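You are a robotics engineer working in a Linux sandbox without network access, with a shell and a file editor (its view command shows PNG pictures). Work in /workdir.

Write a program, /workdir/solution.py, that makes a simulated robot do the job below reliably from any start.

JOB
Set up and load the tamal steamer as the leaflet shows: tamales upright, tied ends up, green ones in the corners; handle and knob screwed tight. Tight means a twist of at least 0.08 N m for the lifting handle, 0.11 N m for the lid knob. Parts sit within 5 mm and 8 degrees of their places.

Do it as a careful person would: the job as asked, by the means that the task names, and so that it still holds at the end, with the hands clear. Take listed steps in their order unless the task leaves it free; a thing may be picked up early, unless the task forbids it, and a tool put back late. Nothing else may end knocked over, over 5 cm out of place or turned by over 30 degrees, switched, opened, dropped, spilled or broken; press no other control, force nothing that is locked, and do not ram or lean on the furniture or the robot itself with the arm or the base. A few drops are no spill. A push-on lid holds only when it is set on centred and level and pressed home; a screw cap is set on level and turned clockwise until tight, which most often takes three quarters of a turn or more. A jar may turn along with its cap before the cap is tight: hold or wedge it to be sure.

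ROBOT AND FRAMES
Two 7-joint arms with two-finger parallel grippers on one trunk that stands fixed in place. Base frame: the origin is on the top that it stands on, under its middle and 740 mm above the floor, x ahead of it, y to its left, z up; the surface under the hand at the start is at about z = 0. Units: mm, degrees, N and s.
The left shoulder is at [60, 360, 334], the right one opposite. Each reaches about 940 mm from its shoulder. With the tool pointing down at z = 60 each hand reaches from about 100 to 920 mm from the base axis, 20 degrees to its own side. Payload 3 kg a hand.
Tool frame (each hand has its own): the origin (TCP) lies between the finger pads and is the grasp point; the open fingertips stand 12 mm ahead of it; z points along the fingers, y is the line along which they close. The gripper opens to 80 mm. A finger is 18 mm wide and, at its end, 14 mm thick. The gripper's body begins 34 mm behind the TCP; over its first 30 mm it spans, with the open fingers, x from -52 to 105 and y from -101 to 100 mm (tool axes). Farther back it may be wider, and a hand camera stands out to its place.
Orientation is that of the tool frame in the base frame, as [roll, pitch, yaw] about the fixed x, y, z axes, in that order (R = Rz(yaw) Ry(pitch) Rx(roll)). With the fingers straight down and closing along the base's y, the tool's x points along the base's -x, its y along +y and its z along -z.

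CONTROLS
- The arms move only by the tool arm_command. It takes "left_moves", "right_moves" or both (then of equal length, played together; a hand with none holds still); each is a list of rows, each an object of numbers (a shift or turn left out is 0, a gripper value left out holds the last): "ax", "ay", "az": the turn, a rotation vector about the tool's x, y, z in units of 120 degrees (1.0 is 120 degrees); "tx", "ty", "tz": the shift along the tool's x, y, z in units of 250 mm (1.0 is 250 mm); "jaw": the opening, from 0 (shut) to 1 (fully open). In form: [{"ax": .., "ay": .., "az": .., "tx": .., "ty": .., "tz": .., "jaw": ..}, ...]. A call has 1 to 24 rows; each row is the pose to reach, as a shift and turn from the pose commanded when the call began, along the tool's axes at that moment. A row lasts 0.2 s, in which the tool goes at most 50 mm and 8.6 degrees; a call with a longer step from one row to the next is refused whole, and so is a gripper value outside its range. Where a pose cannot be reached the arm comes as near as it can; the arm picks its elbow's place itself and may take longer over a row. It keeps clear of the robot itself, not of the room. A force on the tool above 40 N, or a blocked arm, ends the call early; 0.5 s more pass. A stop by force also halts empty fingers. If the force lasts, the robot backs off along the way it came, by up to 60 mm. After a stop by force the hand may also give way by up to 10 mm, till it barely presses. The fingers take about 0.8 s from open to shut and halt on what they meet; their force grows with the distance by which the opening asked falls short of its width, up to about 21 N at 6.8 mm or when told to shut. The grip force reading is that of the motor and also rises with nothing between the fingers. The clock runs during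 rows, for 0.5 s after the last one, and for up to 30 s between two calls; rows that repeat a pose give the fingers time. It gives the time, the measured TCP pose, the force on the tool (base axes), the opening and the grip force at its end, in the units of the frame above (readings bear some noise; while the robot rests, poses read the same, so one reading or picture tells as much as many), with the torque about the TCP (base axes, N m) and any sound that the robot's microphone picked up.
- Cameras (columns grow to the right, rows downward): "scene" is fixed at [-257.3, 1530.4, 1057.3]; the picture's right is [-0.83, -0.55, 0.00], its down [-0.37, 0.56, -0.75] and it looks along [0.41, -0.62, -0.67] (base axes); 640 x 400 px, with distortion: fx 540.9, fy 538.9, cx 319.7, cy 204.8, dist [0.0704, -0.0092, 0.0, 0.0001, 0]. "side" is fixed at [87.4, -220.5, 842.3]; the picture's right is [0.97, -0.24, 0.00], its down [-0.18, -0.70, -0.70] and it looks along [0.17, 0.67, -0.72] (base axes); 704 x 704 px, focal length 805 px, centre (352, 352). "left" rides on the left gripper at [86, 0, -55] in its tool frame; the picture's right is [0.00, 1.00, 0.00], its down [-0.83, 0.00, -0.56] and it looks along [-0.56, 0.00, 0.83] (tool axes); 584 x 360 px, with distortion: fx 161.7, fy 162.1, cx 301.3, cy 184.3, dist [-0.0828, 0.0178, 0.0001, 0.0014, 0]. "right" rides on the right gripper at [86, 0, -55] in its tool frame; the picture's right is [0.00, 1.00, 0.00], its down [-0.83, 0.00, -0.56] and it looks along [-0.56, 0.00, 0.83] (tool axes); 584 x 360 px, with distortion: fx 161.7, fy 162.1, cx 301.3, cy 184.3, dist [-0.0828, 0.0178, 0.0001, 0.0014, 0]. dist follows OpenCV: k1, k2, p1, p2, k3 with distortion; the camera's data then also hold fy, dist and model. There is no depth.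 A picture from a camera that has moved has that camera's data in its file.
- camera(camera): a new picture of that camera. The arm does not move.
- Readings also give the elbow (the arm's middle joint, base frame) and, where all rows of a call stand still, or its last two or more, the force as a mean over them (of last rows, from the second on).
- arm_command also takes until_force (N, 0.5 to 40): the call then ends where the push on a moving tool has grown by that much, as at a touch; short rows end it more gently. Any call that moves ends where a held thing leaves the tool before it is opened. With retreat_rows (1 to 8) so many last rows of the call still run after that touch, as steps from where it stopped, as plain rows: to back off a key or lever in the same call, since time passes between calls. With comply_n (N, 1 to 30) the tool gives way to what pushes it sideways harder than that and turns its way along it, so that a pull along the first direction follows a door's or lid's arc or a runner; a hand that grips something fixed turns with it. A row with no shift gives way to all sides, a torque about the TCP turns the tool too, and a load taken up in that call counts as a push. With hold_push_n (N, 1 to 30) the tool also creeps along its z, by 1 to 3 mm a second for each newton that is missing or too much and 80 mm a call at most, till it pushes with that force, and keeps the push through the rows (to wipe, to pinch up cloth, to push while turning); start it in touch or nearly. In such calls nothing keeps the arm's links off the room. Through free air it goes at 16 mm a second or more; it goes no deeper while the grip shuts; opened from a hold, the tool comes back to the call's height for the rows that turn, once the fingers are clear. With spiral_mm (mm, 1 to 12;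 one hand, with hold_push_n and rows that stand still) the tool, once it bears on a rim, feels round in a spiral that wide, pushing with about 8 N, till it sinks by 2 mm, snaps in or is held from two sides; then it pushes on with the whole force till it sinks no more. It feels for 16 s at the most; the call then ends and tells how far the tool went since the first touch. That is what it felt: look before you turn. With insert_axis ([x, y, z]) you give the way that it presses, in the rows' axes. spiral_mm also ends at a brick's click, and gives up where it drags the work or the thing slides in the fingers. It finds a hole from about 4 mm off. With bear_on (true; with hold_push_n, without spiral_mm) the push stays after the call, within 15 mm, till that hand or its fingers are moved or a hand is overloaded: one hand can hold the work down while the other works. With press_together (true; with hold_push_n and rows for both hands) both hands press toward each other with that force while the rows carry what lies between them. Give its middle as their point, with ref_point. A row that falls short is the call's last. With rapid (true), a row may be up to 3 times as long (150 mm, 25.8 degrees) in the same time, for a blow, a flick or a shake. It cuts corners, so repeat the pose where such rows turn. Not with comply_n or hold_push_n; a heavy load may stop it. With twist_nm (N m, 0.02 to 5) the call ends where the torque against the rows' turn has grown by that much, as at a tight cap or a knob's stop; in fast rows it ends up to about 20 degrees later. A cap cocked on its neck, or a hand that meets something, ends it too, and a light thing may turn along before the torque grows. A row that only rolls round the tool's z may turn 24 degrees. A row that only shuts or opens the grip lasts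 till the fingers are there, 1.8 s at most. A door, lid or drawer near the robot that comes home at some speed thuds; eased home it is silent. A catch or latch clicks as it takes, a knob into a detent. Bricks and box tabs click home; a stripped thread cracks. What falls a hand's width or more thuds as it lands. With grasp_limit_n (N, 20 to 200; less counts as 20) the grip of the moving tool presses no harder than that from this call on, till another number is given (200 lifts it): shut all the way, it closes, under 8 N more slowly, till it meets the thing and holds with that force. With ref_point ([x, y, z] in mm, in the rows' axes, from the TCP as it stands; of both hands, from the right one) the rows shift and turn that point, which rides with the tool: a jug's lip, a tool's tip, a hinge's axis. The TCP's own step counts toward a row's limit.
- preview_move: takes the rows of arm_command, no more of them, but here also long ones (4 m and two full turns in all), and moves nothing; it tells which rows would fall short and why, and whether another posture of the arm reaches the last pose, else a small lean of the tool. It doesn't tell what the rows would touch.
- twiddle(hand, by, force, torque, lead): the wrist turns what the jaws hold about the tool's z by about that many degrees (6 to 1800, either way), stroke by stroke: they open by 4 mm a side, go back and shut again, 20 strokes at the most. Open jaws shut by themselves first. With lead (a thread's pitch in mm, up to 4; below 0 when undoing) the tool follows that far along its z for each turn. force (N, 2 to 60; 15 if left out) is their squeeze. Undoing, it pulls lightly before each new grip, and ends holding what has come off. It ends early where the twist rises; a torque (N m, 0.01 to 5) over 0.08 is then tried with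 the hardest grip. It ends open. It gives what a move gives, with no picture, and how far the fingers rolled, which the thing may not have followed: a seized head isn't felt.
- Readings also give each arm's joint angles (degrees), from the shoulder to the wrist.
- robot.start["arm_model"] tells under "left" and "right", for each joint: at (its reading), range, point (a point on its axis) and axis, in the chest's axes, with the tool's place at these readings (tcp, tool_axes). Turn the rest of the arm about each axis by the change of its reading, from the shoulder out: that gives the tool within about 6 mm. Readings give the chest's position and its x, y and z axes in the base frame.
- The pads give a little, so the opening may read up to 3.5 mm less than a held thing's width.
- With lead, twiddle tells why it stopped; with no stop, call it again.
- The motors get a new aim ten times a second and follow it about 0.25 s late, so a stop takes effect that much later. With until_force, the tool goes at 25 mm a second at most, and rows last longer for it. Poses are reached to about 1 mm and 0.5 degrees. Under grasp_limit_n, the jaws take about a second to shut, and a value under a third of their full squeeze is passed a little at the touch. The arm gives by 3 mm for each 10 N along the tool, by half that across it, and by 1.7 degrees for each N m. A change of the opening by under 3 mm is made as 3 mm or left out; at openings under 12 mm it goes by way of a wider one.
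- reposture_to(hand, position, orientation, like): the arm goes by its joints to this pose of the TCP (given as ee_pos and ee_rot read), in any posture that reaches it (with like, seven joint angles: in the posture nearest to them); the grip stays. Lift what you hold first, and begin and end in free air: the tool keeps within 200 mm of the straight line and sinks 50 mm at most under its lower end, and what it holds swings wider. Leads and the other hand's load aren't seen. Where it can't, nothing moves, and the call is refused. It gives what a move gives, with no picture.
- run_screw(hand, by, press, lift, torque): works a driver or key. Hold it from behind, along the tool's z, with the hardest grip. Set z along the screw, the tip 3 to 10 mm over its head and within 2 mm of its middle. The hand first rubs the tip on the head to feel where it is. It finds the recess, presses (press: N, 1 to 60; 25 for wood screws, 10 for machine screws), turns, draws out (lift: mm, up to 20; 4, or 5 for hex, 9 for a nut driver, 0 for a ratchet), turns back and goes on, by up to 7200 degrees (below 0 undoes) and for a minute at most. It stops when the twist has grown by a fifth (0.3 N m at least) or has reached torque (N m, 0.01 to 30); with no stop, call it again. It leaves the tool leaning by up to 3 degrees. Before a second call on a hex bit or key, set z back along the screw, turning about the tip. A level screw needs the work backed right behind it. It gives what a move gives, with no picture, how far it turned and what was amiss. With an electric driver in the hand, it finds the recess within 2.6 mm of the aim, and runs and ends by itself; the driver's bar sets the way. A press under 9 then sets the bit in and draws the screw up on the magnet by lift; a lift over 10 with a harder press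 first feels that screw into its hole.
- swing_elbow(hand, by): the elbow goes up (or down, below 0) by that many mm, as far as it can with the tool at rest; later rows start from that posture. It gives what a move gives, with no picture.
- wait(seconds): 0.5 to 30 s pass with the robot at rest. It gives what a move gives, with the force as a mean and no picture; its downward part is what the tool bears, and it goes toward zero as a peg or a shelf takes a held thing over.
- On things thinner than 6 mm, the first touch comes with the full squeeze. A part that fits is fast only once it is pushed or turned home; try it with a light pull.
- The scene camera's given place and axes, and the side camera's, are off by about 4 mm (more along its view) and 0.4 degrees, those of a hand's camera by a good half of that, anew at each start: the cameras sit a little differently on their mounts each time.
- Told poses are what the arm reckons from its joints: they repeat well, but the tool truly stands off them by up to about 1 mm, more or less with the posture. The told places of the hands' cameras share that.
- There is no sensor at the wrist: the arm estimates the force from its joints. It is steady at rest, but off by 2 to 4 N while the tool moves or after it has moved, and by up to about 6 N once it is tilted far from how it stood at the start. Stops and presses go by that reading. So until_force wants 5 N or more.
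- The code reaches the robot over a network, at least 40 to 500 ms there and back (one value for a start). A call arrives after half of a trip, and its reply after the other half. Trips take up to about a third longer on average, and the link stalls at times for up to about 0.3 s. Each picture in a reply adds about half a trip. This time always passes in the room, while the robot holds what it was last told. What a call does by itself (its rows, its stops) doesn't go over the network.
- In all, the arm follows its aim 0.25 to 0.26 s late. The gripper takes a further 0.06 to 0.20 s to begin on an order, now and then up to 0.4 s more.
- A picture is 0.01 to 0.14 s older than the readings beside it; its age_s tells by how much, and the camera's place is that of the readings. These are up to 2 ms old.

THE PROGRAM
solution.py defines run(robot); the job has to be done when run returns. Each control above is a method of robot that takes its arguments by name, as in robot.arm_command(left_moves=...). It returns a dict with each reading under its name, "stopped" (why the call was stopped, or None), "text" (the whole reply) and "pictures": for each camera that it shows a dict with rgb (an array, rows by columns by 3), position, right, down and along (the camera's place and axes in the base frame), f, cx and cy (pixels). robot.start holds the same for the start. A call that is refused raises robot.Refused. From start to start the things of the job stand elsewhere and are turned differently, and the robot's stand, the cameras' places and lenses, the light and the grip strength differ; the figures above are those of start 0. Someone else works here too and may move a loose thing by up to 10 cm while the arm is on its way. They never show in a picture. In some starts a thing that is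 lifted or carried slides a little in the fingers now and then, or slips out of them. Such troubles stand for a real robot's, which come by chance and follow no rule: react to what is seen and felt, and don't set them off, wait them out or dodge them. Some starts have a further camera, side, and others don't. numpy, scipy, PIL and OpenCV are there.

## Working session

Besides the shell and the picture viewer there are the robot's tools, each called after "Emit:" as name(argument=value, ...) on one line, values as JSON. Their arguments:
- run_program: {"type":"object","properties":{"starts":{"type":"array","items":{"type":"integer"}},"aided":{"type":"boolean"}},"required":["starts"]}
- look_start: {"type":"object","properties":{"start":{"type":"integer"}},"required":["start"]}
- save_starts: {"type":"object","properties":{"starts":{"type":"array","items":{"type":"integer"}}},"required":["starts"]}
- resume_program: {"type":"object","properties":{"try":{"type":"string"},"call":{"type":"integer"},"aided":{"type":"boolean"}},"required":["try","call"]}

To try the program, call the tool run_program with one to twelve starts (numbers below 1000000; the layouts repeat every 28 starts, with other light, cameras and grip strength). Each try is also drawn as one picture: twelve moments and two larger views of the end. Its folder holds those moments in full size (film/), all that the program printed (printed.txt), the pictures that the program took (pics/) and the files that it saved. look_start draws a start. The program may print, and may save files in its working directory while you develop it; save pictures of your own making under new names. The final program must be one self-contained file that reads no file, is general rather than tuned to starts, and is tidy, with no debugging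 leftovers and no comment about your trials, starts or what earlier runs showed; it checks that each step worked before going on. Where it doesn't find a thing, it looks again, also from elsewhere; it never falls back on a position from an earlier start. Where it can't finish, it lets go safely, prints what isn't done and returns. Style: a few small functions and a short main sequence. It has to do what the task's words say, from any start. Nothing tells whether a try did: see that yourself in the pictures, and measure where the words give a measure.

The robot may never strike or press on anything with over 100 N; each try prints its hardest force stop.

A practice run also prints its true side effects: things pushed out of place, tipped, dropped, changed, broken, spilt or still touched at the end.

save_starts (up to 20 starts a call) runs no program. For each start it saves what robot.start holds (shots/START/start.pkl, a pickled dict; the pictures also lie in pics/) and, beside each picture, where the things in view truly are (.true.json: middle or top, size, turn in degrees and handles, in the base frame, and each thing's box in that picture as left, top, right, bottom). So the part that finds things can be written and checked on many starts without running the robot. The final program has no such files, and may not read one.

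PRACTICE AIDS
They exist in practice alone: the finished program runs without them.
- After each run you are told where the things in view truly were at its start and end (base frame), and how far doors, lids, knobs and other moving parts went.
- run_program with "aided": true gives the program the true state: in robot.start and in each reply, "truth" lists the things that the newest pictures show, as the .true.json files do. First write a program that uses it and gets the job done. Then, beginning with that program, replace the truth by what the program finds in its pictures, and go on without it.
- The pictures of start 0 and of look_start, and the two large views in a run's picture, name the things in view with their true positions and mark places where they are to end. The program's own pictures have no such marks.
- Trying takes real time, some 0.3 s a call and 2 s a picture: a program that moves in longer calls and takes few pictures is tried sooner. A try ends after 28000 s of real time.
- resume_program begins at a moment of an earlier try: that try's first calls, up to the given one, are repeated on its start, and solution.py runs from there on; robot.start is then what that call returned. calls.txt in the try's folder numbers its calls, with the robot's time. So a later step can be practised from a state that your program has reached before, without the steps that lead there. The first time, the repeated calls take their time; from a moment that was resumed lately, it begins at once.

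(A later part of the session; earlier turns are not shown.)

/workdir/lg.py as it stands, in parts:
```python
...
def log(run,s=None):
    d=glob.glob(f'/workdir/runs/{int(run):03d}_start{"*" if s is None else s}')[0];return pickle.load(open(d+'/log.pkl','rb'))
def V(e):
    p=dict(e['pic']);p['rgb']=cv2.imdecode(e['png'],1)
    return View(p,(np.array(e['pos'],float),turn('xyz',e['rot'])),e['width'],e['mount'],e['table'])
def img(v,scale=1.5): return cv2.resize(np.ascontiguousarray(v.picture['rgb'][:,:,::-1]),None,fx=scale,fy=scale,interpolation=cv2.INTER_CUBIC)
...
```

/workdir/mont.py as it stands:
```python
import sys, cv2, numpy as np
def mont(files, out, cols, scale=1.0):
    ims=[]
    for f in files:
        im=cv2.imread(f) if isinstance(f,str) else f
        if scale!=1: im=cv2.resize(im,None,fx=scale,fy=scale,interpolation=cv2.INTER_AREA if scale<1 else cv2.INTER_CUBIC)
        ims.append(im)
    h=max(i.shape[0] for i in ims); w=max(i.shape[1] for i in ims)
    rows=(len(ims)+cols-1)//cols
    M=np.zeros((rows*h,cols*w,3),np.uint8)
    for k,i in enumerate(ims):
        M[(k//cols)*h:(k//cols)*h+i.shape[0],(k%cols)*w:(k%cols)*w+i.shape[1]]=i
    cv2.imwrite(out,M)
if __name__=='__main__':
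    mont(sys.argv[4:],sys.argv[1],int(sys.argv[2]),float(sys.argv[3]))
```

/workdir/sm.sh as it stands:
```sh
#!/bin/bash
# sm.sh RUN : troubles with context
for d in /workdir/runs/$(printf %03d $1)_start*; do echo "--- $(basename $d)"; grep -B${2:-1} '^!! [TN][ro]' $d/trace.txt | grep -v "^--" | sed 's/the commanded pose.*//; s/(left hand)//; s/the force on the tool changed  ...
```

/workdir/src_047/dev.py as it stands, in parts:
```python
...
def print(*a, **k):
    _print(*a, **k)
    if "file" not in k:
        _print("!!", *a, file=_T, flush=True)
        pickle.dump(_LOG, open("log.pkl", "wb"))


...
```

Emit:
run_program(starts=[72,73,74,75,76,78,79,80,81,82], aided=true)

```text
start 72: the program ran to its end; ended at 1035 s after 653 calls; force stops 0; side effects: none; picture: runs/048_start72/film.png
truly, at the start (base frame, mm): tamal steamer pot middle [341.0, 548.0, 49.0], turned -85.0 degrees; steaming rack middle [209.0, 956.0, 25.0], turned -89.0 degrees; silver divider middle [340.0, 734.0, 33.0], turned 0.0 degrees; red divider middle [340.0, 802.0, 33.0], turned 0.0 degrees; silver divider middle [340.0, 700.0, 33.0], turned 0.0 degrees; red divider middle [340.0, 768.0, 33.0], turned 0.0 degrees; banana-leaf tamal middle [355.0, 368.0, 28.0], turned -81.0 degrees; banana-leaf tamal middle [368.0, 304.0, 28.0], turned -76.0 degrees; banana-leaf tamal middle [384.0, 233.0, 28.0], turned -79.0 degrees; banana-leaf tamal middle [397.0, 169.0, 28.0], turned -74.0 degrees; corn-husk tamal middle [222.0, 345.0, 28.0], turned -75.0 degrees; corn-husk tamal middle [237.0, 272.0, 28.0], turned -80.0 degrees; corn-husk tamal middle [251.0, 206.0, 28.0], turned -77.0 degrees; corn-husk tamal middle [267.0, 133.0, 28.0], turned -82.0 degrees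; domed steamer lid middle [494.0, 956.0, 34.0], turned -108.0 degrees; lifting handle middle [195.0, 780.0, 39.0], turned -90.0 degrees
truly, at the end (base frame, mm): tamal steamer pot middle [342.0, 547.0, 49.0], turned -85.0 degrees; steaming rack middle [342.0, 547.0, 29.0], turned 135.0 degrees; silver divider middle [319.0, 544.0, 51.0], turned 95.0 degrees; red divider middle [340.0, 570.0, 51.0], turned 5.0 degrees; silver divider middle [365.0, 548.0, 51.0], turned 95.0 degrees; red divider middle [345.0, 523.0, 51.0], turned 5.0 degrees; banana-leaf tamal middle [390.0, 505.0, 73.0], turned -85.0 degrees; banana-leaf tamal middle [300.0, 496.0, 73.0], turned -85.0 degrees; banana-leaf tamal middle [383.0, 596.0, 73.0], turned -86.0 degrees; banana-leaf tamal middle [292.0, 587.0, 73.0], turned -86.0 degrees; corn-husk tamal middle [389.0, 551.0, 73.0], turned -85.0 degrees; corn-husk tamal middle [346.0, 497.0, 73.0], turned 5.0 degrees; corn-husk tamal middle [337.0, 593.0, 73.0], turned 5.0 degrees; corn-husk tamal middle [293.0, 543.0, 73.0], turned -85.0 degrees; domed steamer lid middle [342.0, 545.0, 124.0], turned -130.0 degrees; lifting handle middle [342.0, 547.0, 81.0], turned 168.0 degrees
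The steamer is set up and loaded.

start 73: the program ran to its end; ended at 1072 s after 654 calls; force stops 0; side effects: none; picture: runs/048_start73/film.png
truly, at the start (base frame, mm): tamal steamer pot middle [338.0, 531.0, 49.0], turned -94.0 degrees; steaming rack middle [228.0, 933.0, 25.0], turned -108.0 degrees; silver divider middle [340.0, 734.0, 33.0], turned 0.0 degrees; red divider middle [340.0, 802.0, 33.0], turned 0.0 degrees; silver divider middle [340.0, 700.0, 33.0], turned 0.0 degrees; red divider middle [340.0, 768.0, 33.0], turned 0.0 degrees; banana-leaf tamal middle [406.0, 342.0, 28.0], turned -98.0 degrees; banana-leaf tamal middle [400.0, 277.0, 28.0], turned -93.0 degrees; banana-leaf tamal middle [394.0, 205.0, 28.0], turned -96.0 degrees; banana-leaf tamal middle [389.0, 139.0, 28.0], turned -91.0 degrees; corn-husk tamal middle [272.0, 359.0, 28.0], turned -92.0 degrees; corn-husk tamal middle [266.0, 285.0, 28.0], turned -97.0 degrees; corn-husk tamal middle [260.0, 218.0, 28.0], turned -94.0 degrees; corn-husk tamal middle [254.0, 144.0, 28.0], turned -99.0 degrees; domed steamer lid middle [473.0, 950.0, 34.0], turned -80.0 degrees; lifting handle middle [195.0, 780.0, 39.0], turned -90.0 degrees
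truly, at the end (base frame, mm): tamal steamer pot middle [339.0, 533.0, 49.0], turned -94.0 degrees; steaming rack middle [338.0, 534.0, 29.0], turned -150.0 degrees; silver divider middle [316.0, 535.0, 51.0], turned 86.0 degrees; red divider middle [341.0, 556.0, 51.0], turned -5.0 degrees; silver divider middle [363.0, 531.0, 51.0], turned 86.0 degrees; red divider middle [338.0, 509.0, 51.0], turned -5.0 degrees; banana-leaf tamal middle [380.0, 482.0, 73.0], turned -95.0 degrees; banana-leaf tamal middle [289.0, 492.0, 73.0], turned -95.0 degrees; banana-leaf tamal middle [389.0, 574.0, 73.0], turned -94.0 degrees; banana-leaf tamal middle [298.0, 582.0, 73.0], turned -94.0 degrees; corn-husk tamal middle [386.0, 531.0, 73.0], turned -94.0 degrees; corn-husk tamal middle [335.0, 486.0, 73.0], turned -5.0 degrees; corn-husk tamal middle [341.0, 581.0, 73.0], turned -4.0 degrees; corn-husk tamal middle [292.0, 537.0, 73.0], turned -95.0 degrees; domed steamer lid middle [339.0, 534.0, 124.0], turned -103.0 degrees; lifting handle middle [338.0, 534.0, 81.0], turned -100.0 degrees
The steamer is set up and loaded.

start 74: the program ran to its end; ended at 317 s after 209 calls; force stops 0; side effects: none; picture: runs/048_start74/film.png
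truly, at the start (base frame, mm): tamal steamer pot middle [306.0, 556.0, 49.0], turned -82.0 degrees; steaming rack middle [208.0, 915.0, 25.0], turned -101.0 degrees; silver divider middle [340.0, 734.0, 33.0], turned 0.0 degrees; red divider middle [340.0, 802.0, 33.0], turned 0.0 degrees; silver divider middle [340.0, 700.0, 33.0], turned 0.0 degrees; red divider middle [340.0, 768.0, 33.0], turned 0.0 degrees; banana-leaf tamal middle [385.0, 368.0, 28.0], turned -97.0 degrees; banana-leaf tamal middle [380.0, 302.0, 28.0], turned -92.0 degrees; banana-leaf tamal middle [375.0, 230.0, 28.0], turned -95.0 degrees; banana-leaf tamal middle [371.0, 164.0, 28.0], turned -90.0 degrees; corn-husk tamal middle [251.0, 382.0, 28.0], turned -91.0 degrees; corn-husk tamal middle [246.0, 308.0, 28.0], turned -96.0 degrees; corn-husk tamal middle [241.0, 241.0, 28.0], turned -93.0 degrees; corn-husk tamal middle [235.0, 167.0, 28.0], turned -98.0 degrees; domed steamer lid middle [472.0, 936.0, 34.0], turned -94.0 degrees; lifting handle middle [195.0, 780.0, 39.0], turned -90.0 degrees
truly, at the end (base frame, mm): tamal steamer pot middle [306.0, 555.0, 49.0], turned -82.0 degrees; steaming rack middle [306.0, 555.0, 29.0], turned -139.0 degrees; silver divider middle [340.0, 734.0, 33.0], turned 0.0 degrees; red divider middle [340.0, 802.0, 33.0], turned 0.0 degrees; silver divider middle [289.0, 664.0, 28.0], turned 6.0 degrees; red divider middle [340.0, 768.0, 33.0], turned 0.0 degrees; banana-leaf tamal middle [385.0, 368.0, 28.0], turned -97.0 degrees; banana-leaf tamal middle [380.0, 302.0, 28.0], turned -92.0 degrees; banana-leaf tamal middle [375.0, 230.0, 28.0], turned -95.0 degrees; banana-leaf tamal middle [371.0, 164.0, 28.0], turned -90.0 degrees; corn-husk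 tamal middle [251.0, 382.0, 28.0], turned -91.0 degrees; corn-husk tamal middle [246.0, 308.0, 28.0], turned -96.0 degrees; corn-husk tamal middle [241.0, 241.0, 28.0], turned -93.0 degrees; corn-husk tamal middle [235.0, 167.0, 28.0], turned -98.0 degrees; domed steamer lid middle [472.0, 936.0, 34.0], turned -94.0 degrees; lifting handle middle [306.0, 555.0, 81.0], turned -91.0 degrees
Trouble with the rack: it slipped out of the fingers.
Trouble with a silver divider: it slipped out of the fingers.
Trouble with a silver divider: the divider is not in its stand.
Trouble with a silver divider: the divider is not in its stand.
Trouble with a silver divider: the divider is not in its stand.
Trouble with a silver divider: the divider is not in its stand.
Trouble with a silver divider: the divider is not in its stand.
Not done: a silver divider, a silver divider, a red divider, a red divider, a green tamal, a green tamal, a green tamal, a green tamal, a corn tamal, a corn tamal, a corn tamal, a corn tamal, the lid, the knob, tightening the knob

start 75: the program ran to its end; ended at 1002 s after 648 calls; force stops 0; side effects: none; picture: runs/048_start75/film.png
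truly, at the start (base frame, mm): tamal steamer pot middle [298.0, 583.0, 49.0], turned -85.0 degrees; steaming rack middle [266.0, 979.0, 25.0], turned -94.0 degrees; silver divider middle [340.0, 784.0, 33.0], turned 0.0 degrees; red divider middle [340.0, 852.0, 33.0], turned 0.0 degrees; silver divider middle [340.0, 750.0, 33.0], turned 0.0 degrees; red divider middle [340.0, 818.0, 33.0], turned 0.0 degrees; banana-leaf tamal middle [400.0, 381.0, 28.0], turned -97.0 degrees; banana-leaf tamal middle [396.0, 315.0, 28.0], turned -92.0 degrees; banana-leaf tamal middle [391.0, 243.0, 28.0], turned -95.0 degrees; banana-leaf tamal middle [387.0, 177.0, 28.0], turned -90.0 degrees; corn-husk tamal middle [266.0, 394.0, 28.0], turned -91.0 degrees; corn-husk tamal middle [261.0, 320.0, 28.0], turned -96.0 degrees; corn-husk tamal middle [257.0, 253.0, 28.0], turned -93.0 degrees; corn-husk tamal middle [252.0, 179.0, 28.0], turned -98.0 degrees; domed steamer lid middle [478.0, 1006.0, 34.0], turned -101.0 degrees; lifting handle middle [195.0, 830.0, 39.0], turned -90.0 degrees
truly, at the end (base frame, mm): tamal steamer pot middle [299.0, 582.0, 49.0], turned -85.0 degrees; steaming rack middle [299.0, 581.0, 29.0], turned -139.0 degrees; silver divider middle [276.0, 580.0, 51.0], turned 95.0 degrees; red divider middle [297.0, 605.0, 51.0], turned 5.0 degrees; silver divider middle [323.0, 584.0, 51.0], turned 95.0 degrees; red divider middle [300.0, 559.0, 51.0], turned 5.0 degrees; banana-leaf tamal middle [348.0, 541.0, 73.0], turned -85.0 degrees; banana-leaf tamal middle [257.0, 533.0, 73.0], turned -85.0 degrees; banana-leaf tamal middle [339.0, 631.0, 73.0], turned -85.0 degrees; banana-leaf tamal middle [250.0, 623.0, 73.0], turned -85.0 degrees;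 corn-husk tamal middle [249.0, 577.0, 73.0], turned -85.0 degrees; domed steamer lid middle [301.0, 582.0, 124.0], turned -101.0 degrees; lifting handle middle [299.0, 581.0, 81.0], turned -92.0 degrees; lid knob middle [215.0, 732.0, 14.0], turned -109.0 degrees; leaflet middle [608.0, 557.0, 133.0], turned -94.0 degrees; tamal board middle [333.0, 282.0, 7.0], turned -94.0 degrees
Trouble with the knob: the fingers met something.
Trouble with the knob: the fingers met something.
Trouble with the knob: the fingers met something.
Trouble with the knob: the fingers met something.
Trouble with the knob: the fingers met something.
Trouble with the knob: the fingers met something.
Not done: the knob, tightening the knob

start 76: the program ran to its end; ended at 1112 s after 712 calls; force stops 0; side effects: none; picture: runs/048_start76/film.png
truly, at the start (base frame, mm): tamal steamer pot middle [306.0, 554.0, 49.0], turned -80.0 degrees; steaming rack middle [302.0, 961.0, 25.0], turned -126.0 degrees; silver divider middle [340.0, 734.0, 33.0], turned 0.0 degrees; red divider middle [340.0, 802.0, 33.0], turned 0.0 degrees; silver divider middle [340.0, 700.0, 33.0], turned 0.0 degrees; red divider middle [340.0, 768.0, 33.0], turned 0.0 degrees; banana-leaf tamal middle [376.0, 353.0, 28.0], turned -90.0 degrees; banana-leaf tamal middle [379.0, 287.0, 28.0], turned -85.0 degrees; banana-leaf tamal middle [383.0, 215.0, 28.0], turned -88.0 degrees; banana-leaf tamal middle [387.0, 149.0, 28.0], turned -83.0 degrees; corn-husk tamal middle [241.0, 351.0, 28.0], turned -84.0 degrees; corn-husk tamal middle [245.0, 277.0, 28.0], turned -89.0 degrees; corn-husk tamal middle [249.0, 209.0, 28.0], turned -86.0 degrees; corn-husk tamal middle [253.0, 135.0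, 28.0], turned -91.0 degrees; domed steamer lid middle [529.0, 851.0, 34.0], turned -90.0 degrees; lifting handle middle [195.0, 780.0, 39.0], turned -90.0 degrees
truly, at the end (base frame, mm): tamal steamer pot middle [306.0, 552.0, 49.0], turned -81.0 degrees; steaming rack middle [305.0, 552.0, 29.0], turned 138.0 degrees; silver divider middle [282.0, 548.0, 51.0], turned 99.0 degrees; red divider middle [301.0, 575.0, 51.0], turned 9.0 degrees; silver divider middle [328.0, 556.0, 51.0], turned 99.0 degrees; red divider middle [309.0, 529.0, 51.0], turned 9.0 degrees; banana-leaf tamal middle [356.0, 514.0, 73.0], turned -81.0 degrees; banana-leaf tamal middle [267.0, 500.0, 73.0], turned -80.0 degrees; banana-leaf tamal middle [342.0, 604.0, 73.0], turned -80.0 degrees; banana-leaf tamal middle [254.0, 592.0, 73.0], turned -83.0 degrees; corn-husk tamal middle [351.0, 561.0, 73.0], turned -80.0 degrees; corn-husk tamal middle [310.0, 503.0, 73.0], turned 9.0 degrees; corn-husk tamal middle [295.0, 598.0, 73.0], turned 10.0 degrees; corn-husk tamal middle [257.0, 544.0, 73.0], turned -80.0 degrees; domed steamer lid middle [306.0, 552.0, 124.0], turned -120.0 degrees; lifting handle middle [305.0, 552.0, 81.0], turned -147.0 degrees
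Trouble with a corn tamal: the grip missed.
Trouble with a corn tamal: the hand has no room at the tamal.
The steamer is set up and loaded.

start 78: the program ran to its end; ended at 1203 s after 682 calls; force stops 0; side effects: none; picture: runs/048_start78/film.png
truly, at the start (base frame, mm): tamal steamer pot middle [286.0, 547.0, 49.0], turned -91.0 degrees; steaming rack middle [195.0, 912.0, 25.0], turned -90.0 degrees; silver divider middle [340.0, 734.0, 33.0], turned 0.0 degrees; red divider middle [340.0, 802.0, 33.0], turned 0.0 degrees; silver divider middle [340.0, 700.0, 33.0], turned 0.0 degrees; red divider middle [340.0, 768.0, 33.0], turned 0.0 degrees; banana-leaf tamal middle [370.0, 386.0, 28.0], turned -92.0 degrees; banana-leaf tamal middle [371.0, 320.0, 28.0], turned -87.0 degrees; banana-leaf tamal middle [372.0, 248.0, 28.0], turned -90.0 degrees; banana-leaf tamal middle [373.0, 182.0, 28.0], turned -85.0 degrees; corn-husk tamal middle [235.0, 389.0, 28.0], turned -86.0 degrees; corn-husk tamal middle [236.0, 315.0, 28.0], turned -91.0 degrees; corn-husk tamal middle [237.0, 248.0, 28.0], turned -88.0 degrees; corn-husk tamal middle [238.0, 173.0, 28.0], turned -93.0 degrees; domed steamer lid middle [453.0, 963.0, 34.0], turned -84.0 degrees; lifting handle middle [195.0, 780.0, 39.0], turned -90.0 degrees
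truly, at the end (base frame, mm): tamal steamer pot middle [286.0, 546.0, 49.0], turned -92.0 degrees; steaming rack middle [286.0, 547.0, 29.0], turned 144.0 degrees; silver divider middle [263.0, 547.0, 51.0], turned 88.0 degrees; red divider middle [288.0, 570.0, 51.0], turned -2.0 degrees; silver divider middle [310.0, 546.0, 51.0], turned 88.0 degrees; red divider middle [286.0, 523.0, 51.0], turned -2.0 degrees; banana-leaf tamal middle [239.0, 499.0, 73.0], turned -91.0 degrees; banana-leaf tamal middle [332.0, 588.0, 73.0], turned -91.0 degrees; banana-leaf tamal middle [241.0, 592.0, 73.0], turned -91.0 degrees; corn-husk tamal middle [333.0, 544.0, 73.0], turned -91.0 degrees; corn-husk tamal middle [285.0, 496.0, 73.0], turned -1.0 degrees; corn-husk tamal middle [288.0, 592.0, 73.0], turned -2.0 degrees; corn-husk tamal middle [238.0, 548.0, 73.0], turned -91.0 degrees; domed steamer lid middle [286.0, 545.0, 124.0], turned -113.0 degrees; lifting handle middle [286.0, 547.0, 81.0], turned -177.0 degrees; lid knob middle [286.0, 545.0, 162.0], turned -115.0 degrees
Trouble with a green tamal: the grip missed.
The steamer is set up and loaded.

start 79: the program ran to its end; ended at 333 s after 206 calls; force stops 0; side effects: none; picture: runs/048_start79/film.png
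truly, at the start (base frame, mm): tamal steamer pot middle [311.0, 566.0, 49.0], turned -92.0 degrees; steaming rack middle [264.0, 927.0, 25.0], turned -93.0 degrees; silver divider middle [340.0, 734.0, 33.0], turned 0.0 degrees; red divider middle [340.0, 802.0, 33.0], turned 0.0 degrees; silver divider middle [340.0, 700.0, 33.0], turned 0.0 degrees; red divider middle [340.0, 768.0, 33.0], turned 0.0 degrees; banana-leaf tamal middle [421.0, 356.0, 28.0], turned -108.0 degrees; banana-leaf tamal middle [404.0, 293.0, 28.0], turned -103.0 degrees; banana-leaf tamal middle [384.0, 223.0, 28.0], turned -106.0 degrees; banana-leaf tamal middle [367.0, 160.0, 28.0], turned -101.0 degrees; corn-husk tamal middle [292.0, 397.0, 28.0], turned -102.0 degrees; corn-husk tamal middle [272.0, 325.0, 28.0], turned -107.0 degrees; corn-husk tamal middle [255.0, 260.0, 28.0], turned -104.0 degrees; corn-husk tamal middle [235.0, 189.0, 28.0], turned -109.0 degrees; domed steamer lid middle [490.0, 939.0, 34.0], turned -79.0 degrees; lifting handle middle [195.0, 780.0, 39.0], turned -90.0 degrees
truly, at the end (base frame, mm): tamal steamer pot middle [311.0, 565.0, 49.0], turned -92.0 degrees; steaming rack middle [313.0, 566.0, 29.0], turned 17.0 degrees; silver divider middle [333.0, 687.0, 24.0], turned 0.0 degrees; red divider middle [340.0, 802.0, 33.0], turned 0.0 degrees; silver divider middle [335.0, 564.0, 51.0], turned 88.0 degrees; red divider middle [340.0, 768.0, 33.0], turned 0.0 degrees; banana-leaf tamal middle [421.0, 356.0, 28.0], turned -108.0 degrees; banana-leaf tamal middle [404.0, 293.0, 28.0], turned -103.0 degrees; banana-leaf tamal middle [384.0, 223.0, 28.0], turned -106.0 degrees; banana-leaf tamal middle [367.0, 160.0, 28.0], turned -101.0 degrees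; corn-husk tamal middle [292.0, 397.0, 28.0], turned -102.0 degrees; corn-husk tamal middle [272.0, 325.0, 28.0], turned -107.0 degrees; corn-husk tamal middle [255.0, 260.0, 28.0], turned -104.0 degrees; corn-husk tamal middle [235.0, 189.0, 28.0], turned -109.0 degrees; domed steamer lid middle [490.0, 939.0, 34.0], turned -79.0 degrees; lifting handle middle [313.0, 566.0, 81.0], turned 59.0 degrees
Trouble with a silver divider: it slipped out of the fingers.
Trouble with a silver divider: the divider is not in its stand.
Trouble with a silver divider: the divider is not in its stand.
Trouble with a silver divider: the divider is not in its stand.
Trouble with a silver divider: the divider is not in its stand.
Trouble with a silver divider: the divider is not in its stand.
Not done: a silver divider, a red divider, a red divider, a green tamal, a green tamal, a green tamal, a green tamal, a corn tamal, a corn tamal, a corn tamal, a corn tamal, the lid, the knob, tightening the knob

start 80: the program ran to its end; ended at 1143 s after 638 calls; force stops 0; side effects: none; picture: runs/048_start80/film.png
truly, at the start (base frame, mm): tamal steamer pot middle [318.0, 559.0, 49.0], turned -93.0 degrees; steaming rack middle [273.0, 947.0, 25.0], turned -83.0 degrees; silver divider middle [340.0, 734.0, 33.0], turned 0.0 degrees; red divider middle [340.0, 802.0, 33.0], turned 0.0 degrees; silver divider middle [340.0, 700.0, 33.0], turned 0.0 degrees; red divider middle [340.0, 768.0, 33.0], turned 0.0 degrees; banana-leaf tamal middle [399.0, 341.0, 28.0], turned -105.0 degrees; banana-leaf tamal middle [384.0, 277.0, 28.0], turned -100.0 degrees; banana-leaf tamal middle [369.0, 206.0, 28.0], turned -103.0 degrees; banana-leaf tamal middle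 [355.0, 142.0, 28.0], turned -98.0 degrees; corn-husk tamal middle [268.0, 375.0, 28.0], turned -99.0 degrees; corn-husk tamal middle [252.0, 302.0, 28.0], turned -104.0 degrees; corn-husk tamal middle [237.0, 237.0, 28.0], turned -101.0 degrees; corn-husk tamal middle [221.0, 164.0, 28.0], turned -106.0 degrees; domed steamer lid middle [484.0, 932.0, 34.0], turned -90.0 degrees; lifting handle middle [195.0, 780.0, 39.0], turned -90.0 degrees
truly, at the end (base frame, mm): tamal steamer pot middle [319.0, 560.0, 49.0], turned -93.0 degrees; steaming rack middle [320.0, 560.0, 29.0], turned -128.0 degrees; silver divider middle [296.0, 561.0, 51.0], turned 87.0 degrees; red divider middle [321.0, 583.0, 51.0], turned -3.0 degrees; silver divider middle [343.0, 559.0, 51.0], turned 87.0 degrees; red divider middle [318.0, 537.0, 51.0], turned -3.0 degrees; banana-leaf tamal middle [362.0, 512.0, 73.0], turned -93.0 degrees; banana-leaf tamal middle [272.0, 516.0, 73.0], turned -93.0 degrees; banana-leaf tamal middle [367.0, 602.0, 73.0], turned -93.0 degrees; banana-leaf tamal middle [276.0, 607.0, 73.0], turned -93.0 degrees; corn-husk tamal middle [367.0, 559.0, 73.0], turned -92.0 degrees; corn-husk tamal middle [317.0, 512.0, 73.0], turned -2.0 degrees; corn-husk tamal middle [323.0, 608.0, 73.0], turned -3.0 degrees; corn-husk tamal middle [273.0, 562.0, 73.0], turned -93.0 degrees; domed steamer lid middle [320.0, 561.0, 124.0], turned -97.0 degrees; lifting handle middle [320.0, 560.0, 81.0], turned -97.0 degrees
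The steamer is set up and loaded.

start 81: the program ran to its end; ended at 1177 s after 697 calls; force stops 0; side effects: none; picture: runs/048_start81/film.png
truly, at the start (base frame, mm): tamal steamer pot middle [299.0, 566.0, 49.0], turned -94.0 degrees; steaming rack middle [246.0, 970.0, 25.0], turned -81.0 degrees; silver divider middle [340.0, 734.0, 33.0], turned 0.0 degrees; red divider middle [340.0, 802.0, 33.0], turned 0.0 degrees; silver divider middle [340.0, 700.0, 33.0], turned 0.0 degrees; red divider middle [340.0, 768.0, 33.0], turned 0.0 degrees; banana-leaf tamal middle [360.0, 344.0, 28.0], turned -103.0 degrees; banana-leaf tamal middle [350.0, 280.0, 28.0], turned -98.0 degrees; banana-leaf tamal middle [337.0, 208.0, 28.0], turned -101.0 degrees; banana-leaf tamal middle [326.0, 143.0, 28.0], turned -96.0 degrees; corn-husk tamal middle [228.0, 372.0, 28.0], turned -97.0 degrees; corn-husk tamal middle [216.0, 299.0, 28.0], turned -102.0 degrees; corn-husk tamal middle [205.0, 232.0, 28.0], turned -99.0 degrees; corn-husk tamal middle [192.0, 159.0, 28.0], turned -104.0 degrees; domed steamer lid middle [513.0, 956.0, 34.0], turned -76.0 degrees; lifting handle middle [195.0, 780.0, 39.0], turned -90.0 degrees
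truly, at the end (base frame, mm): tamal steamer pot middle [299.0, 568.0, 49.0], turned -94.0 degrees; steaming rack middle [297.0, 567.0, 29.0], turned -108.0 degrees; silver divider middle [274.0, 569.0, 51.0], turned 86.0 degrees; red divider middle [299.0, 592.0, 51.0], turned -3.0 degrees; silver divider middle [321.0, 567.0, 51.0], turned 86.0 degrees; red divider middle [297.0, 544.0, 51.0], turned -3.0 degrees; banana-leaf tamal middle [341.0, 521.0, 73.0], turned -92.0 degrees; banana-leaf tamal middle [251.0, 524.0, 73.0], turned -92.0 degrees; banana-leaf tamal middle [346.0, 612.0, 73.0], turned -93.0 degrees; banana-leaf tamal middle [255.0, 617.0, 73.0], turned -92.0 degrees; corn-husk tamal middle [346.0, 567.0, 73.0], turned -93.0 degrees; corn-husk tamal middle [291.0, 516.0, 73.0], turned -92.0 degrees; corn-husk tamal middle [298.0, 617.0, 73.0], turned -2.0 degrees; corn-husk tamal middle [250.0, 572.0, 73.0], turned -92.0 degrees; domed steamer lid middle [299.0, 569.0, 124.0], turned -68.0 degrees; lifting handle middle [297.0, 567.0, 81.0], turned -76.0 degrees
Trouble with a green tamal: it slipped out of the fingers.
Trouble with a green tamal: it slipped out of the fingers.
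Trouble with a corn tamal: it slipped out of the fingers.
Trouble with a corn tamal: it slipped out of the fingers.
The steamer is set up and loaded.

start 82: the program ran to its end; ended at 1108 s after 694 calls; force stops 0; side effects: none; picture: runs/048_start82/film.png
truly, at the start (base frame, mm): tamal steamer pot middle [304.0, 563.0, 49.0], turned -95.0 degrees; steaming rack middle [240.0, 952.0, 25.0], turned -77.0 degrees; silver divider middle [340.0, 734.0, 33.0], turned 0.0 degrees; red divider middle [340.0, 802.0, 33.0], turned 0.0 degrees; silver divider middle [340.0, 700.0, 33.0], turned 0.0 degrees; red divider middle [340.0, 768.0, 33.0], turned 0.0 degrees; banana-leaf tamal middle [381.0, 369.0, 28.0], turned -89.0 degrees; banana-leaf tamal middle [386.0, 303.0, 28.0], turned -84.0 degrees; banana-leaf tamal middle [391.0, 231.0, 28.0], turned -87.0 degrees; banana-leaf tamal middle [395.0, 165.0, 28.0], turned -82.0 degrees; corn-husk tamal middle [246.0, 364.0, 28.0], turned -83.0 degrees; corn-husk tamal middle [251.0, 290.0, 28.0], turned -88.0 degrees; corn-husk tamal middle [256.0, 223.0, 28.0], turned -85.0 degrees; corn-husk tamal middle [261.0, 149.0, 28.0], turned -90.0 degrees; domed steamer lid middle [476.0, 952.0, 34.0], turned -84.0 degrees; lifting handle middle [195.0, 780.0, 39.0], turned -90.0 degrees
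truly, at the end (base frame, mm): tamal steamer pot middle [305.0, 565.0, 49.0], turned -97.0 degrees; steaming rack middle [304.0, 567.0, 29.0], turned 171.0 degrees; silver divider middle [281.0, 568.0, 51.0], turned 83.0 degrees; red divider middle [307.0, 589.0, 51.0], turned -7.0 degrees; silver divider middle [328.0, 563.0, 51.0], turned 83.0 degrees; red divider middle [302.0, 542.0, 51.0], turned -7.0 degrees; banana-leaf tamal middle [343.0, 513.0, 73.0], turned -97.0 degrees; banana-leaf tamal middle [254.0, 525.0, 73.0], turned -96.0 degrees; banana-leaf tamal middle [355.0, 606.0, 73.0], turned -96.0 degrees; banana-leaf tamal middle [266.0, 613.0, 73.0], turned -96.0 degrees; corn-husk tamal middle [352.0, 561.0, 73.0], turned -97.0 degrees; corn-husk tamal middle [298.0, 518.0, 73.0], turned -5.0 degrees; corn-husk tamal middle [309.0, 613.0, 73.0], turned -7.0 degrees; corn-husk tamal middle [257.0, 571.0, 73.0], turned -96.0 degrees; domed steamer lid middle [305.0, 567.0, 124.0], turned -104.0 degrees; lifting handle middle [304.0, 567.0, 81.0], turned -162.0 degrees
Trouble with a green tamal: the grip missed.
Trouble with a corn tamal: it slipped out of the fingers.
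The steamer is set up and loaded.
```

```bash
cd /workdir && ./sm.sh 48 3 | head -150
```

```text
--- 048_start72
--- 048_start73
--- 048_start74
53 l lower<reach_round n5 136.2,914.6,55.2 y0 l-0 F 0.9,-0.8,-1.2 T 0.02 w 25.0 0.2 q -47,36,-33,122,36,32,-107
54 l jaws<take n1 136.3,914.5,55.2 y0 l-0 F 1.2,0.0,-0.7 T 0.05 w 4.9 21.1 q -47,35,-33,122,36,32,-107
56 l travel<seat n4 136.7,913.9,209.7 y0 l0 F 0.9,-0.8,-1.4 T 0.0 w 0.0 16.6 q -36,16,-47,124,16,46,-93 heard: thud stopped in row 4 : the held thing left the tool; 
!! Trouble with the rack: it slipped out of the fingers.
250 l jaws<take n1 376.1,700.3,65.7 y0 l-0 F 1.3,-0.2,-0.9 T -0.11 w 2.6 21.1 q -33,18,-12,143,12,19,-56
252 l travel<seat n4 375.5,700.0,210.1 y0 l-0 F 1.5,0.7,-1.5 T -0.06 w 2.6 21.3 q -30,-4,-17,143,-1,41,-46
253 l travel<seat n14 366.4,681.6,210.2 y19 l-0 F 0.5,-0.4,-0.8 T 0.02 w 0.0 16.6 q -31,-7,-16,146,-3,40,-25 heard: thud stopped in row 3 : the held thing left the tool; 
!! Trouble with a silver divider: it slipped out of the fingers.
264 l travel<look_down n3 381.6,700.6,123.9 y0 l34 F -0.5,-0.7,-0.5 T -0.18 w 80.1 0.1 q -29,21,-11,124,-19,65,-27
   look 30
   # plate None
!! Trouble with a silver divider: the divider is not in its stand.
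275 l travel<look_down n3 381.1,700.4,123.9 y0 l34 F 1.1,-0.5,-0.6 T -0.15 w 80.1 0.1 q -30,20,-10,124,-19,64,-27
   look 32
   # plate None
!! Trouble with a silver divider: the divider is not in its stand.
287 l travel<look_down n3 381.4,700.5,124.1 y0 l34 F 1.0,-0.3,-0.4 T -0.03 w 80.1 0.0 q -28,21,-12,124,-18,64,-27
   look 34
   # plate None
!! Trouble with a silver divider: the divider is not in its stand.
299 l travel<look_down n3 382.2,700.4,123.7 y0 l34 F 1.4,1.0,0.7 T 0.04 w 80.1 0.1 q -29,21,-10,124,-19,65,-27
   look 36
   # plate None
!! Trouble with a silver divider: the divider is not in its stand.
310 l travel<look_down n3 381.7,700.4,124.3 y0 l34 F 0.5,-1.2,0.0 T -0.13 w 80.1 0.0 q -28,21,-12,124,-18,64,-28
   look 38
   # plate None
!! Trouble with a silver divider: the divider is not in its stand.
   look 39
   # pot [306.17, 555.88, 0.0, 8.0]
   # ridge [0.05, 0.0]
!! Not done: a silver divider, a silver divider, a red divider, a red divider, a green tamal, a green tamal, a green tamal, a green tamal, a corn tamal, a corn tamal, a corn tamal, a corn ta
--- 048_start75
906 l travel<take n1 213.6,732.4,48.5 y90 l1 F -5.0,-1.0,8.8 T -0.27 w 52.5 0.0 q -50,16,-13,153,19,13,8
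908 l lower<reach_round n5 214.2,731.7,46.4 y90 l2 F 1.7,1.1,2.6 T 0.02 w 52.5 0.0 q -52,16,-12,152,20,15,7 stopped in row 3 : touch; 
909 l lower<reach_round n5 214.1,731.8,45.6 y89 l3 F -3.2,0.6,3.3 T -0.07 w 52.5 0.1 q -51,16,-13,152,20,16,7 stopped in row 3 : touch; 
!! Trouble with the knob: the fingers met something.
925 l travel<take n1 214.3,732.2,48.7 y90 l1 F -3.0,-0.3,8.2 T 0.02 w 52.5 0.1 q -49,16,-14,153,21,13,6
926 l lower<reach_round n5 214.9,731.8,46.6 y90 l2 F -1.3,1.9,0.5 T 0.12 w 52.5 0.1 q -50,16,-14,152,22,15,5 stopped in row 3 : touch; 
927 l lower<reach_round n5 215.2,732.6,46.6 y90 l2 F -1.7,2.2,2.9 T -0.02 w 52.5 0.1 q -49,16,-14,152,21,15,6 stopped in row 2 : touch; 
!! Trouble with the knob: the fingers met something.
942 l travel<take n1 214.0,731.8,48.3 y90 l1 F -3.1,-4.2,10.7 T -0.22 w 52.5 0.2 q -46,16,-17,153,23,13,5
943 l lower<reach_round n5 214.4,732.0,46.8 y90 l3 F -1.6,2.1,0.4 T 0.06 w 52.5 0.0 q -47,17,-16,152,23,16,4 stopped in row 3 : touch; 
944 l lower<reach_round n5 214.3,732.5,45.9 y90 l3 F -1.4,-0.7,3.7 T -0.11 w 52.5 0.0 q -47,17,-17,152,23,16,5 stopped in row 3 : touch; 
!! Trouble with the knob: the fingers met something.
958 l travel<take n1 214.2,731.8,48.7 y90 l1 F -1.9,-0.4,3.7 T 0.03 w 52.5 0.0 q -43,16,-19,153,25,14,4
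960 l lower<reach_round n5 215.2,732.2,47.1 y90 l2 F -1.4,-0.4,0.8 T 0.06 w 52.5 0.1 q -44,17,-18,152,26,16,3 stopped in row 3 : touch; 
961 l lower<reach_round n5 215.4,732.0,46.0 y89 l3 F -2.5,1.4,2.8 T -0.11 w 52.5 0.1 q -44,17,-19,151,25,16,3 stopped in row 3 : touch; 
!! Trouble with the knob: the fingers met something.
977 l travel<take n1 214.5,732.0,48.9 y90 l1 F -3.1,0.6,10.1 T -0.02 w 52.5 0.0 q -42,17,-20,153,27,14,2
978 l lower<reach_round n5 215.0,731.7,47.2 y90 l2 F -1.2,0.7,0.5 T -0.06 w 52.5 0.0 q -42,17,-20,152,28,16,2 stopped in row 3 : touch; 
979 l lower<reach_round n5 215.5,731.8,46.4 y90 l3 F -1.6,0.0,3.2 T 0.02 w 52.5 0.0 q -42,17,-20,152,27,16,2 stopped in row 3 : touch; 
!! Trouble with the knob: the fingers met something.
995 l travel<take n1 214.7,732.4,48.2 y90 l1 F -2.6,-3.9,8.3 T 0.09 w 52.5 0.0 q -40,17,-22,152,29,14,1
996 l lower<reach_round n5 215.1,732.5,47.8 y90 l2 F -1.8,0.7,3.6 T -0.02 w 52.5 0.1 q -40,17,-21,152,29,16,1 stopped in row 2 : touch; 
997 l lower<reach_round n5 215.0,732.5,46.7 y90 l2 F -2.6,-0.8,5.1 T -0.09 w 52.5 0.1 q -41,17,-21,151,29,16,0 stopped in row 3 : touch; 
!! Trouble with the knob: the fingers met something.
   look 122
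   # pot None
   # knob None
!! Not done: the knob, tightening the knob
--- 048_start76
612 l jaws<pinch n1 292.8,134.5,31.0 y-1 l30 F 0.0,-0.7,-0.5 T -0.09 w 35.9 10.4 q 13,19,23,151,16,37,20
   # pinch 33.6 35.9 10.4
613 l jaws<pinch n1 292.8,134.5,31.0 y-1 l30 F 0.2,-0.8,-0.3 T -0.1 w 35.6 30.1 q 13,19,23,152,16,37,20
!! Trouble with a corn tamal: the grip missed.
   look 84
   # survey [234.09, 338.01, 29.59, -34.79, 0.43, 0.0]
   # way None 2
!! Trouble with a corn tamal: the hand has no room at the tamal.
--- 048_start78
609 l jaws<pinch n1 411.1,383.5,31.2 y-2 l30 F 1.7,1.1,-0.2 T -0.15 w 13.5 0.1 q -1,21,-2,142,-2,46,-3
   # pinch 13.1 13.5 0.1
610 l jaws<pinch n1 411.1,383.5,31.2 y-2 l30 F 1.6,1.2,-0.2 T -0.15 w 28.5 0.1 q -1,21,-2,142,-2,46,-3
!! Trouble with a green tamal: the grip missed.
--- 048_start79
264 l jaws<take n1 376.2,733.4,66.4 y0 l-0 F 1.0,0.1,-0.1 T 0.11 w 1.9 39.1 q -44,20,-5,139,5,21,-53
265 l travel<seat n4 376.1,732.7,209.5 y0 l-0 F -0.6,0.3,-1.5 T 0.16 w 1.9 38.9 q -42,0,-7,138,0,42,-50
267 l travel<seat n12 347.8,691.2,210.6 y29 l-0 F -1.1,1.8,-0.9 T -0.04 w 0.0 30.6 q -43,-8,-6,148,-1,40,-19 heard: thud stopped in row 4 : the held thing left the tool; 
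!! Trouble with a silver divider: it slipped out of the fingers.
277 l travel<look_down n3 381.4,733.7,124.4 y0 l34 F 1.1,1.4,-1.7 T 0.07 w 80.0 0.0 q -41,23,-1,119,-23,66,-27
   look 28
   # plate None
!! Trouble with a silver divider: the divider is not in its stand.
290 l travel<look_down n3 381.3,733.6,124.0 y0 l34 F 0.3,0.8,-0.7 T -0.03 w 80.0 0.0 q -40,23,-2,119,-23,66,-27
   look 30
   # plate None
!! Trouble with a silver divider: the divider is not in its stand.
303 l travel<look_down n3 382.0,733.7,123.9 y0 l34 F 1.3,0.7,-1.1 T 0.05 w 80.0 0.1 q -40,23,-2,119,-23,66,-27
   look 32
   # plate None
!! Trouble with a silver divider: the divider is not in its stand.
315 l travel<look_down n3 381.4,732.9,124.5 y0 l34 F 0.2,1.6,-0.2 T 0.13 w 80.0 0.0 q -40,23,-2,119,-23,66,-27
   look 34
   # plate None
!! Trouble with a silver divider: the divider is not in its stand.
327 l travel<look_down n3 381.4,733.3,124.3 y0 l34 F 0.4,1.5,-1.9 T -0.07 w 80.0 0.1 q -40,23,-2,119,-23,67,-27
   look 36
   # plate None
!! Trouble with a silver divider: the divider is not in its stand.
   look 37
   # pot [310.93, 564.7, 0.0, -1.35]
   # ridge [0.0, 0.0]
!! Not done: a silver divider, a red divider, a red divider, a green tamal, a green tamal, a green tamal, a green tamal, a corn tamal, a corn tamal, a corn tamal, a corn tamal, the lid, the 
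--- 048_start80
--- 048_start81
562 l jaws<pinch n1 400.1,337.4,31.0 y-12 l30 F -0.8,-0.4,0.0 T 0.16 w 20.1 9.8 q 9,20,-4,145,-3,45,-4
   # pinch 17.37 20.1 9.8
564 l stand_up<take_upright_tamal n6 399.7,337.4,102.4 y-11 l30 F -0.3,0.8,0.0 T 0.01 w 17.1 0.0 q 9,8,-4,146,-3,55,-4 stopped in row 5 : the held thing left the tool; 
!! Trouble with a green tamal: it slipped out of the fingers.
587 l jaws<pinch n1 411.3,338.3,31.3 y-9 l30 F -0.5,1.2,0.1 T 0.19 w 20.1 10.1 q 6,21,-2,143,-2,46,-2
   # pinch 17.37 20.1 10.1
589 l stand_up<take_upright_tamal n6 410.9,338.3,118.0 y-9 l30 F -1.2,0.4,0.5 T -0.02 w 16.3 0.1 q 7,7,-2,144,-2,58,-2 stopped in row 6 : the held thing left the tool; 
!! Trouble with a green tamal: it slipped out of the fingers.
759 l jaws<pinch n1 243.9,226.9,31.0 y-8 l30 F -0.9,0.9,-0.4 T 0.18 w 21.7 16.1 q 24,10,7,166,19,34,5
   # pinch 13.37 21.7 16.1
761 l stand_up<take_upright_tamal n6 244.3,226.7,88.1 y-7 l30 F -1.0,0.5,-1.0 T -0.04 w 12.9 0.2 q 23,-4,7,168,16,46,9 stopped in row 4 : the held thing left the tool; 
!! Trouble with a corn tamal: it slipped out of the fingers.
   # pinch 13.37 21.7 16.9
860 l stand_up<take_upright_tamal n6 254.6,292.1,118.4 y-10 l30 F -1.6,1.2,-0.5 T 0.09 w 21.3 16.3 q 3,-15,15,171,9,54,-1
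861 l stand_up<take_upright_tamal n11 362.0,201.0,117.7 y-42 l30 F -0.5,1.4,-0.8 T -0.04 w 13.7 1.2 q 8,6,22,146,-10,58,-4 heard: thud stopped in row 5 : the held thing left the tool; 
!! Trouble with a corn tamal: it slipped out of the fingers.
--- 048_start82
494 l jaws<pinch n1 425.7,308.0,31.0 y6 l30 F 1.5,1.3,0.1 T 0.11 w 12.5 0.0 q -3,23,8,140,4,47,8
   # pinch 13.5 12.5 0.0
495 l jaws<pinch n1 425.7,308.0,30.9 y6 l30 F 1.6,1.1,0.1 T 0.1 w 27.7 0.0 q -3,23,8,140,4,47,8
!! Trouble with a green tamal: the grip missed.
   # pinch 13.7 21.8 17.3
716 l stand_up<take_upright_tamal n6 296.6,226.1,118.1 y5 l30 F 0.3,0.8,-0.3 T -0.17 w 21.8 17.3 q 14,-5,9,161,18,53,13
718 l stand_up<take_upright_tamal n13 466.6,124.5,118.2 y-65 l30 F 0.3,2.2,0.1 T 0.02 w 13.9 0.1 q 24,21,12,123,-21,65,-16 stopped in row 10 : the held thing left the tool; 
!! Trouble with a corn tamal: it slipped out of the fingers.
```

```bash
cd /workdir && python3 -c "
from lg import *
L=log(48,74);M=log(48,79);N=log(48,75)
ims=[img(V(L[k]),1.2) for k in (30,39)]+[img(V(M[k]),1.2) for k in (28,37)]+[img(V(N[k]),1.2) for k in (119,120,121)]
mont(ims,'v/a.png',2)
for e in (L[30],M[28]):
  for t in e['truth']:
    if 'divider' in t['name']: print(t)
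for t in N[121]['truth']: print(t['name'],t['centre'],t.get('size'))
"
```

```text
{'name': 'silver divider', 'centre': [340.0, 734.0, 33.0], 'size': [169.0, 3.0, 54.0], 'yaw': 0.0, 'tilt': 0, 'foot_top_z': [6.0, 60.0]}
{'name': 'red divider', 'centre': [340.0, 802.0, 33.0], 'size': [152.0, 3.0, 54.0], 'yaw': 0.0, 'tilt': 0, 'foot_top_z': [6.0, 60.0]}
{'name': 'silver divider', 'centre': [289.0, 664.0, 28.0], 'size': [169.0, 3.0, 54.0], 'yaw': 6.0, 'tilt': 31, 'foot_top_z': [0.0, 55.0]}
{'name': 'red divider', 'centre': [340.0, 768.0, 33.0], 'size': [152.0, 3.0, 54.0], 'yaw': 0.0, 'tilt': 0, 'foot_top_z': [6.0, 60.0]}
{'name': 'silver divider', 'centre': [333.0, 687.0, 24.0], 'size': [169.0, 3.0, 54.0], 'yaw': 0.0, 'tilt': 90, 'foot_top_z': [22.0, 25.0]}
{'name': 'red divider', 'centre': [340.0, 802.0, 33.0], 'size': [152.0, 3.0, 54.0], 'yaw': 0.0, 'tilt': 0, 'foot_top_z': [6.0, 60.0]}
{'name': 'silver divider', 'centre': [335.0, 564.0, 51.0], 'size': [169.0, 3.0, 54.0], 'yaw': 88.0, 'tilt': 0, 'foot_top_z': [24.0, 78.0]}
{'name': 'red divider', 'centre': [340.0, 768.0, 33.0], 'size': [152.0, 3.0, 54.0], 'yaw': 0.0, 'tilt': 0, 'foot_top_z': [6.0, 60.0]}
tamal steamer pot [299.0, 582.0, 49.0] [189.0, 247.0, 98.0]
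steaming rack [299.0, 581.0, 29.0] [153.0, 149.0, 50.0]
silver divider [276.0, 580.0, 51.0] [169.0, 3.0, 54.0]
red divider [297.0, 605.0, 51.0] [152.0, 3.0, 54.0]
silver divider [322.0, 584.0, 51.0] [169.0, 3.0, 54.0]
red divider [300.0, 559.0, 51.0] [152.0, 3.0, 54.0]
banana-leaf tamal [348.0, 541.0, 73.0] [36.0, 29.0, 98.0]
banana-leaf tamal [257.0, 533.0, 73.0] [36.0, 29.0, 98.0]
banana-leaf tamal [339.0, 631.0, 73.0] [36.0, 29.0, 98.0]
banana-leaf tamal [250.0, 623.0, 73.0] [36.0, 29.0, 98.0]
corn-husk tamal [346.0, 587.0, 73.0] [36.0, 29.0, 98.0]
corn-husk tamal [302.0, 533.0, 73.0] [36.0, 29.0, 98.0]
corn-husk tamal [294.0, 629.0, 73.0] [36.0, 29.0, 98.0]
corn-husk tamal [249.0, 577.0, 73.0] [36.0, 29.0, 98.0]
domed steamer lid [301.0, 581.0, 124.0] [192.0, 192.0, 68.0]
lifting handle [299.0, 581.0, 81.0] [24.0, 23.0, 74.0]
```

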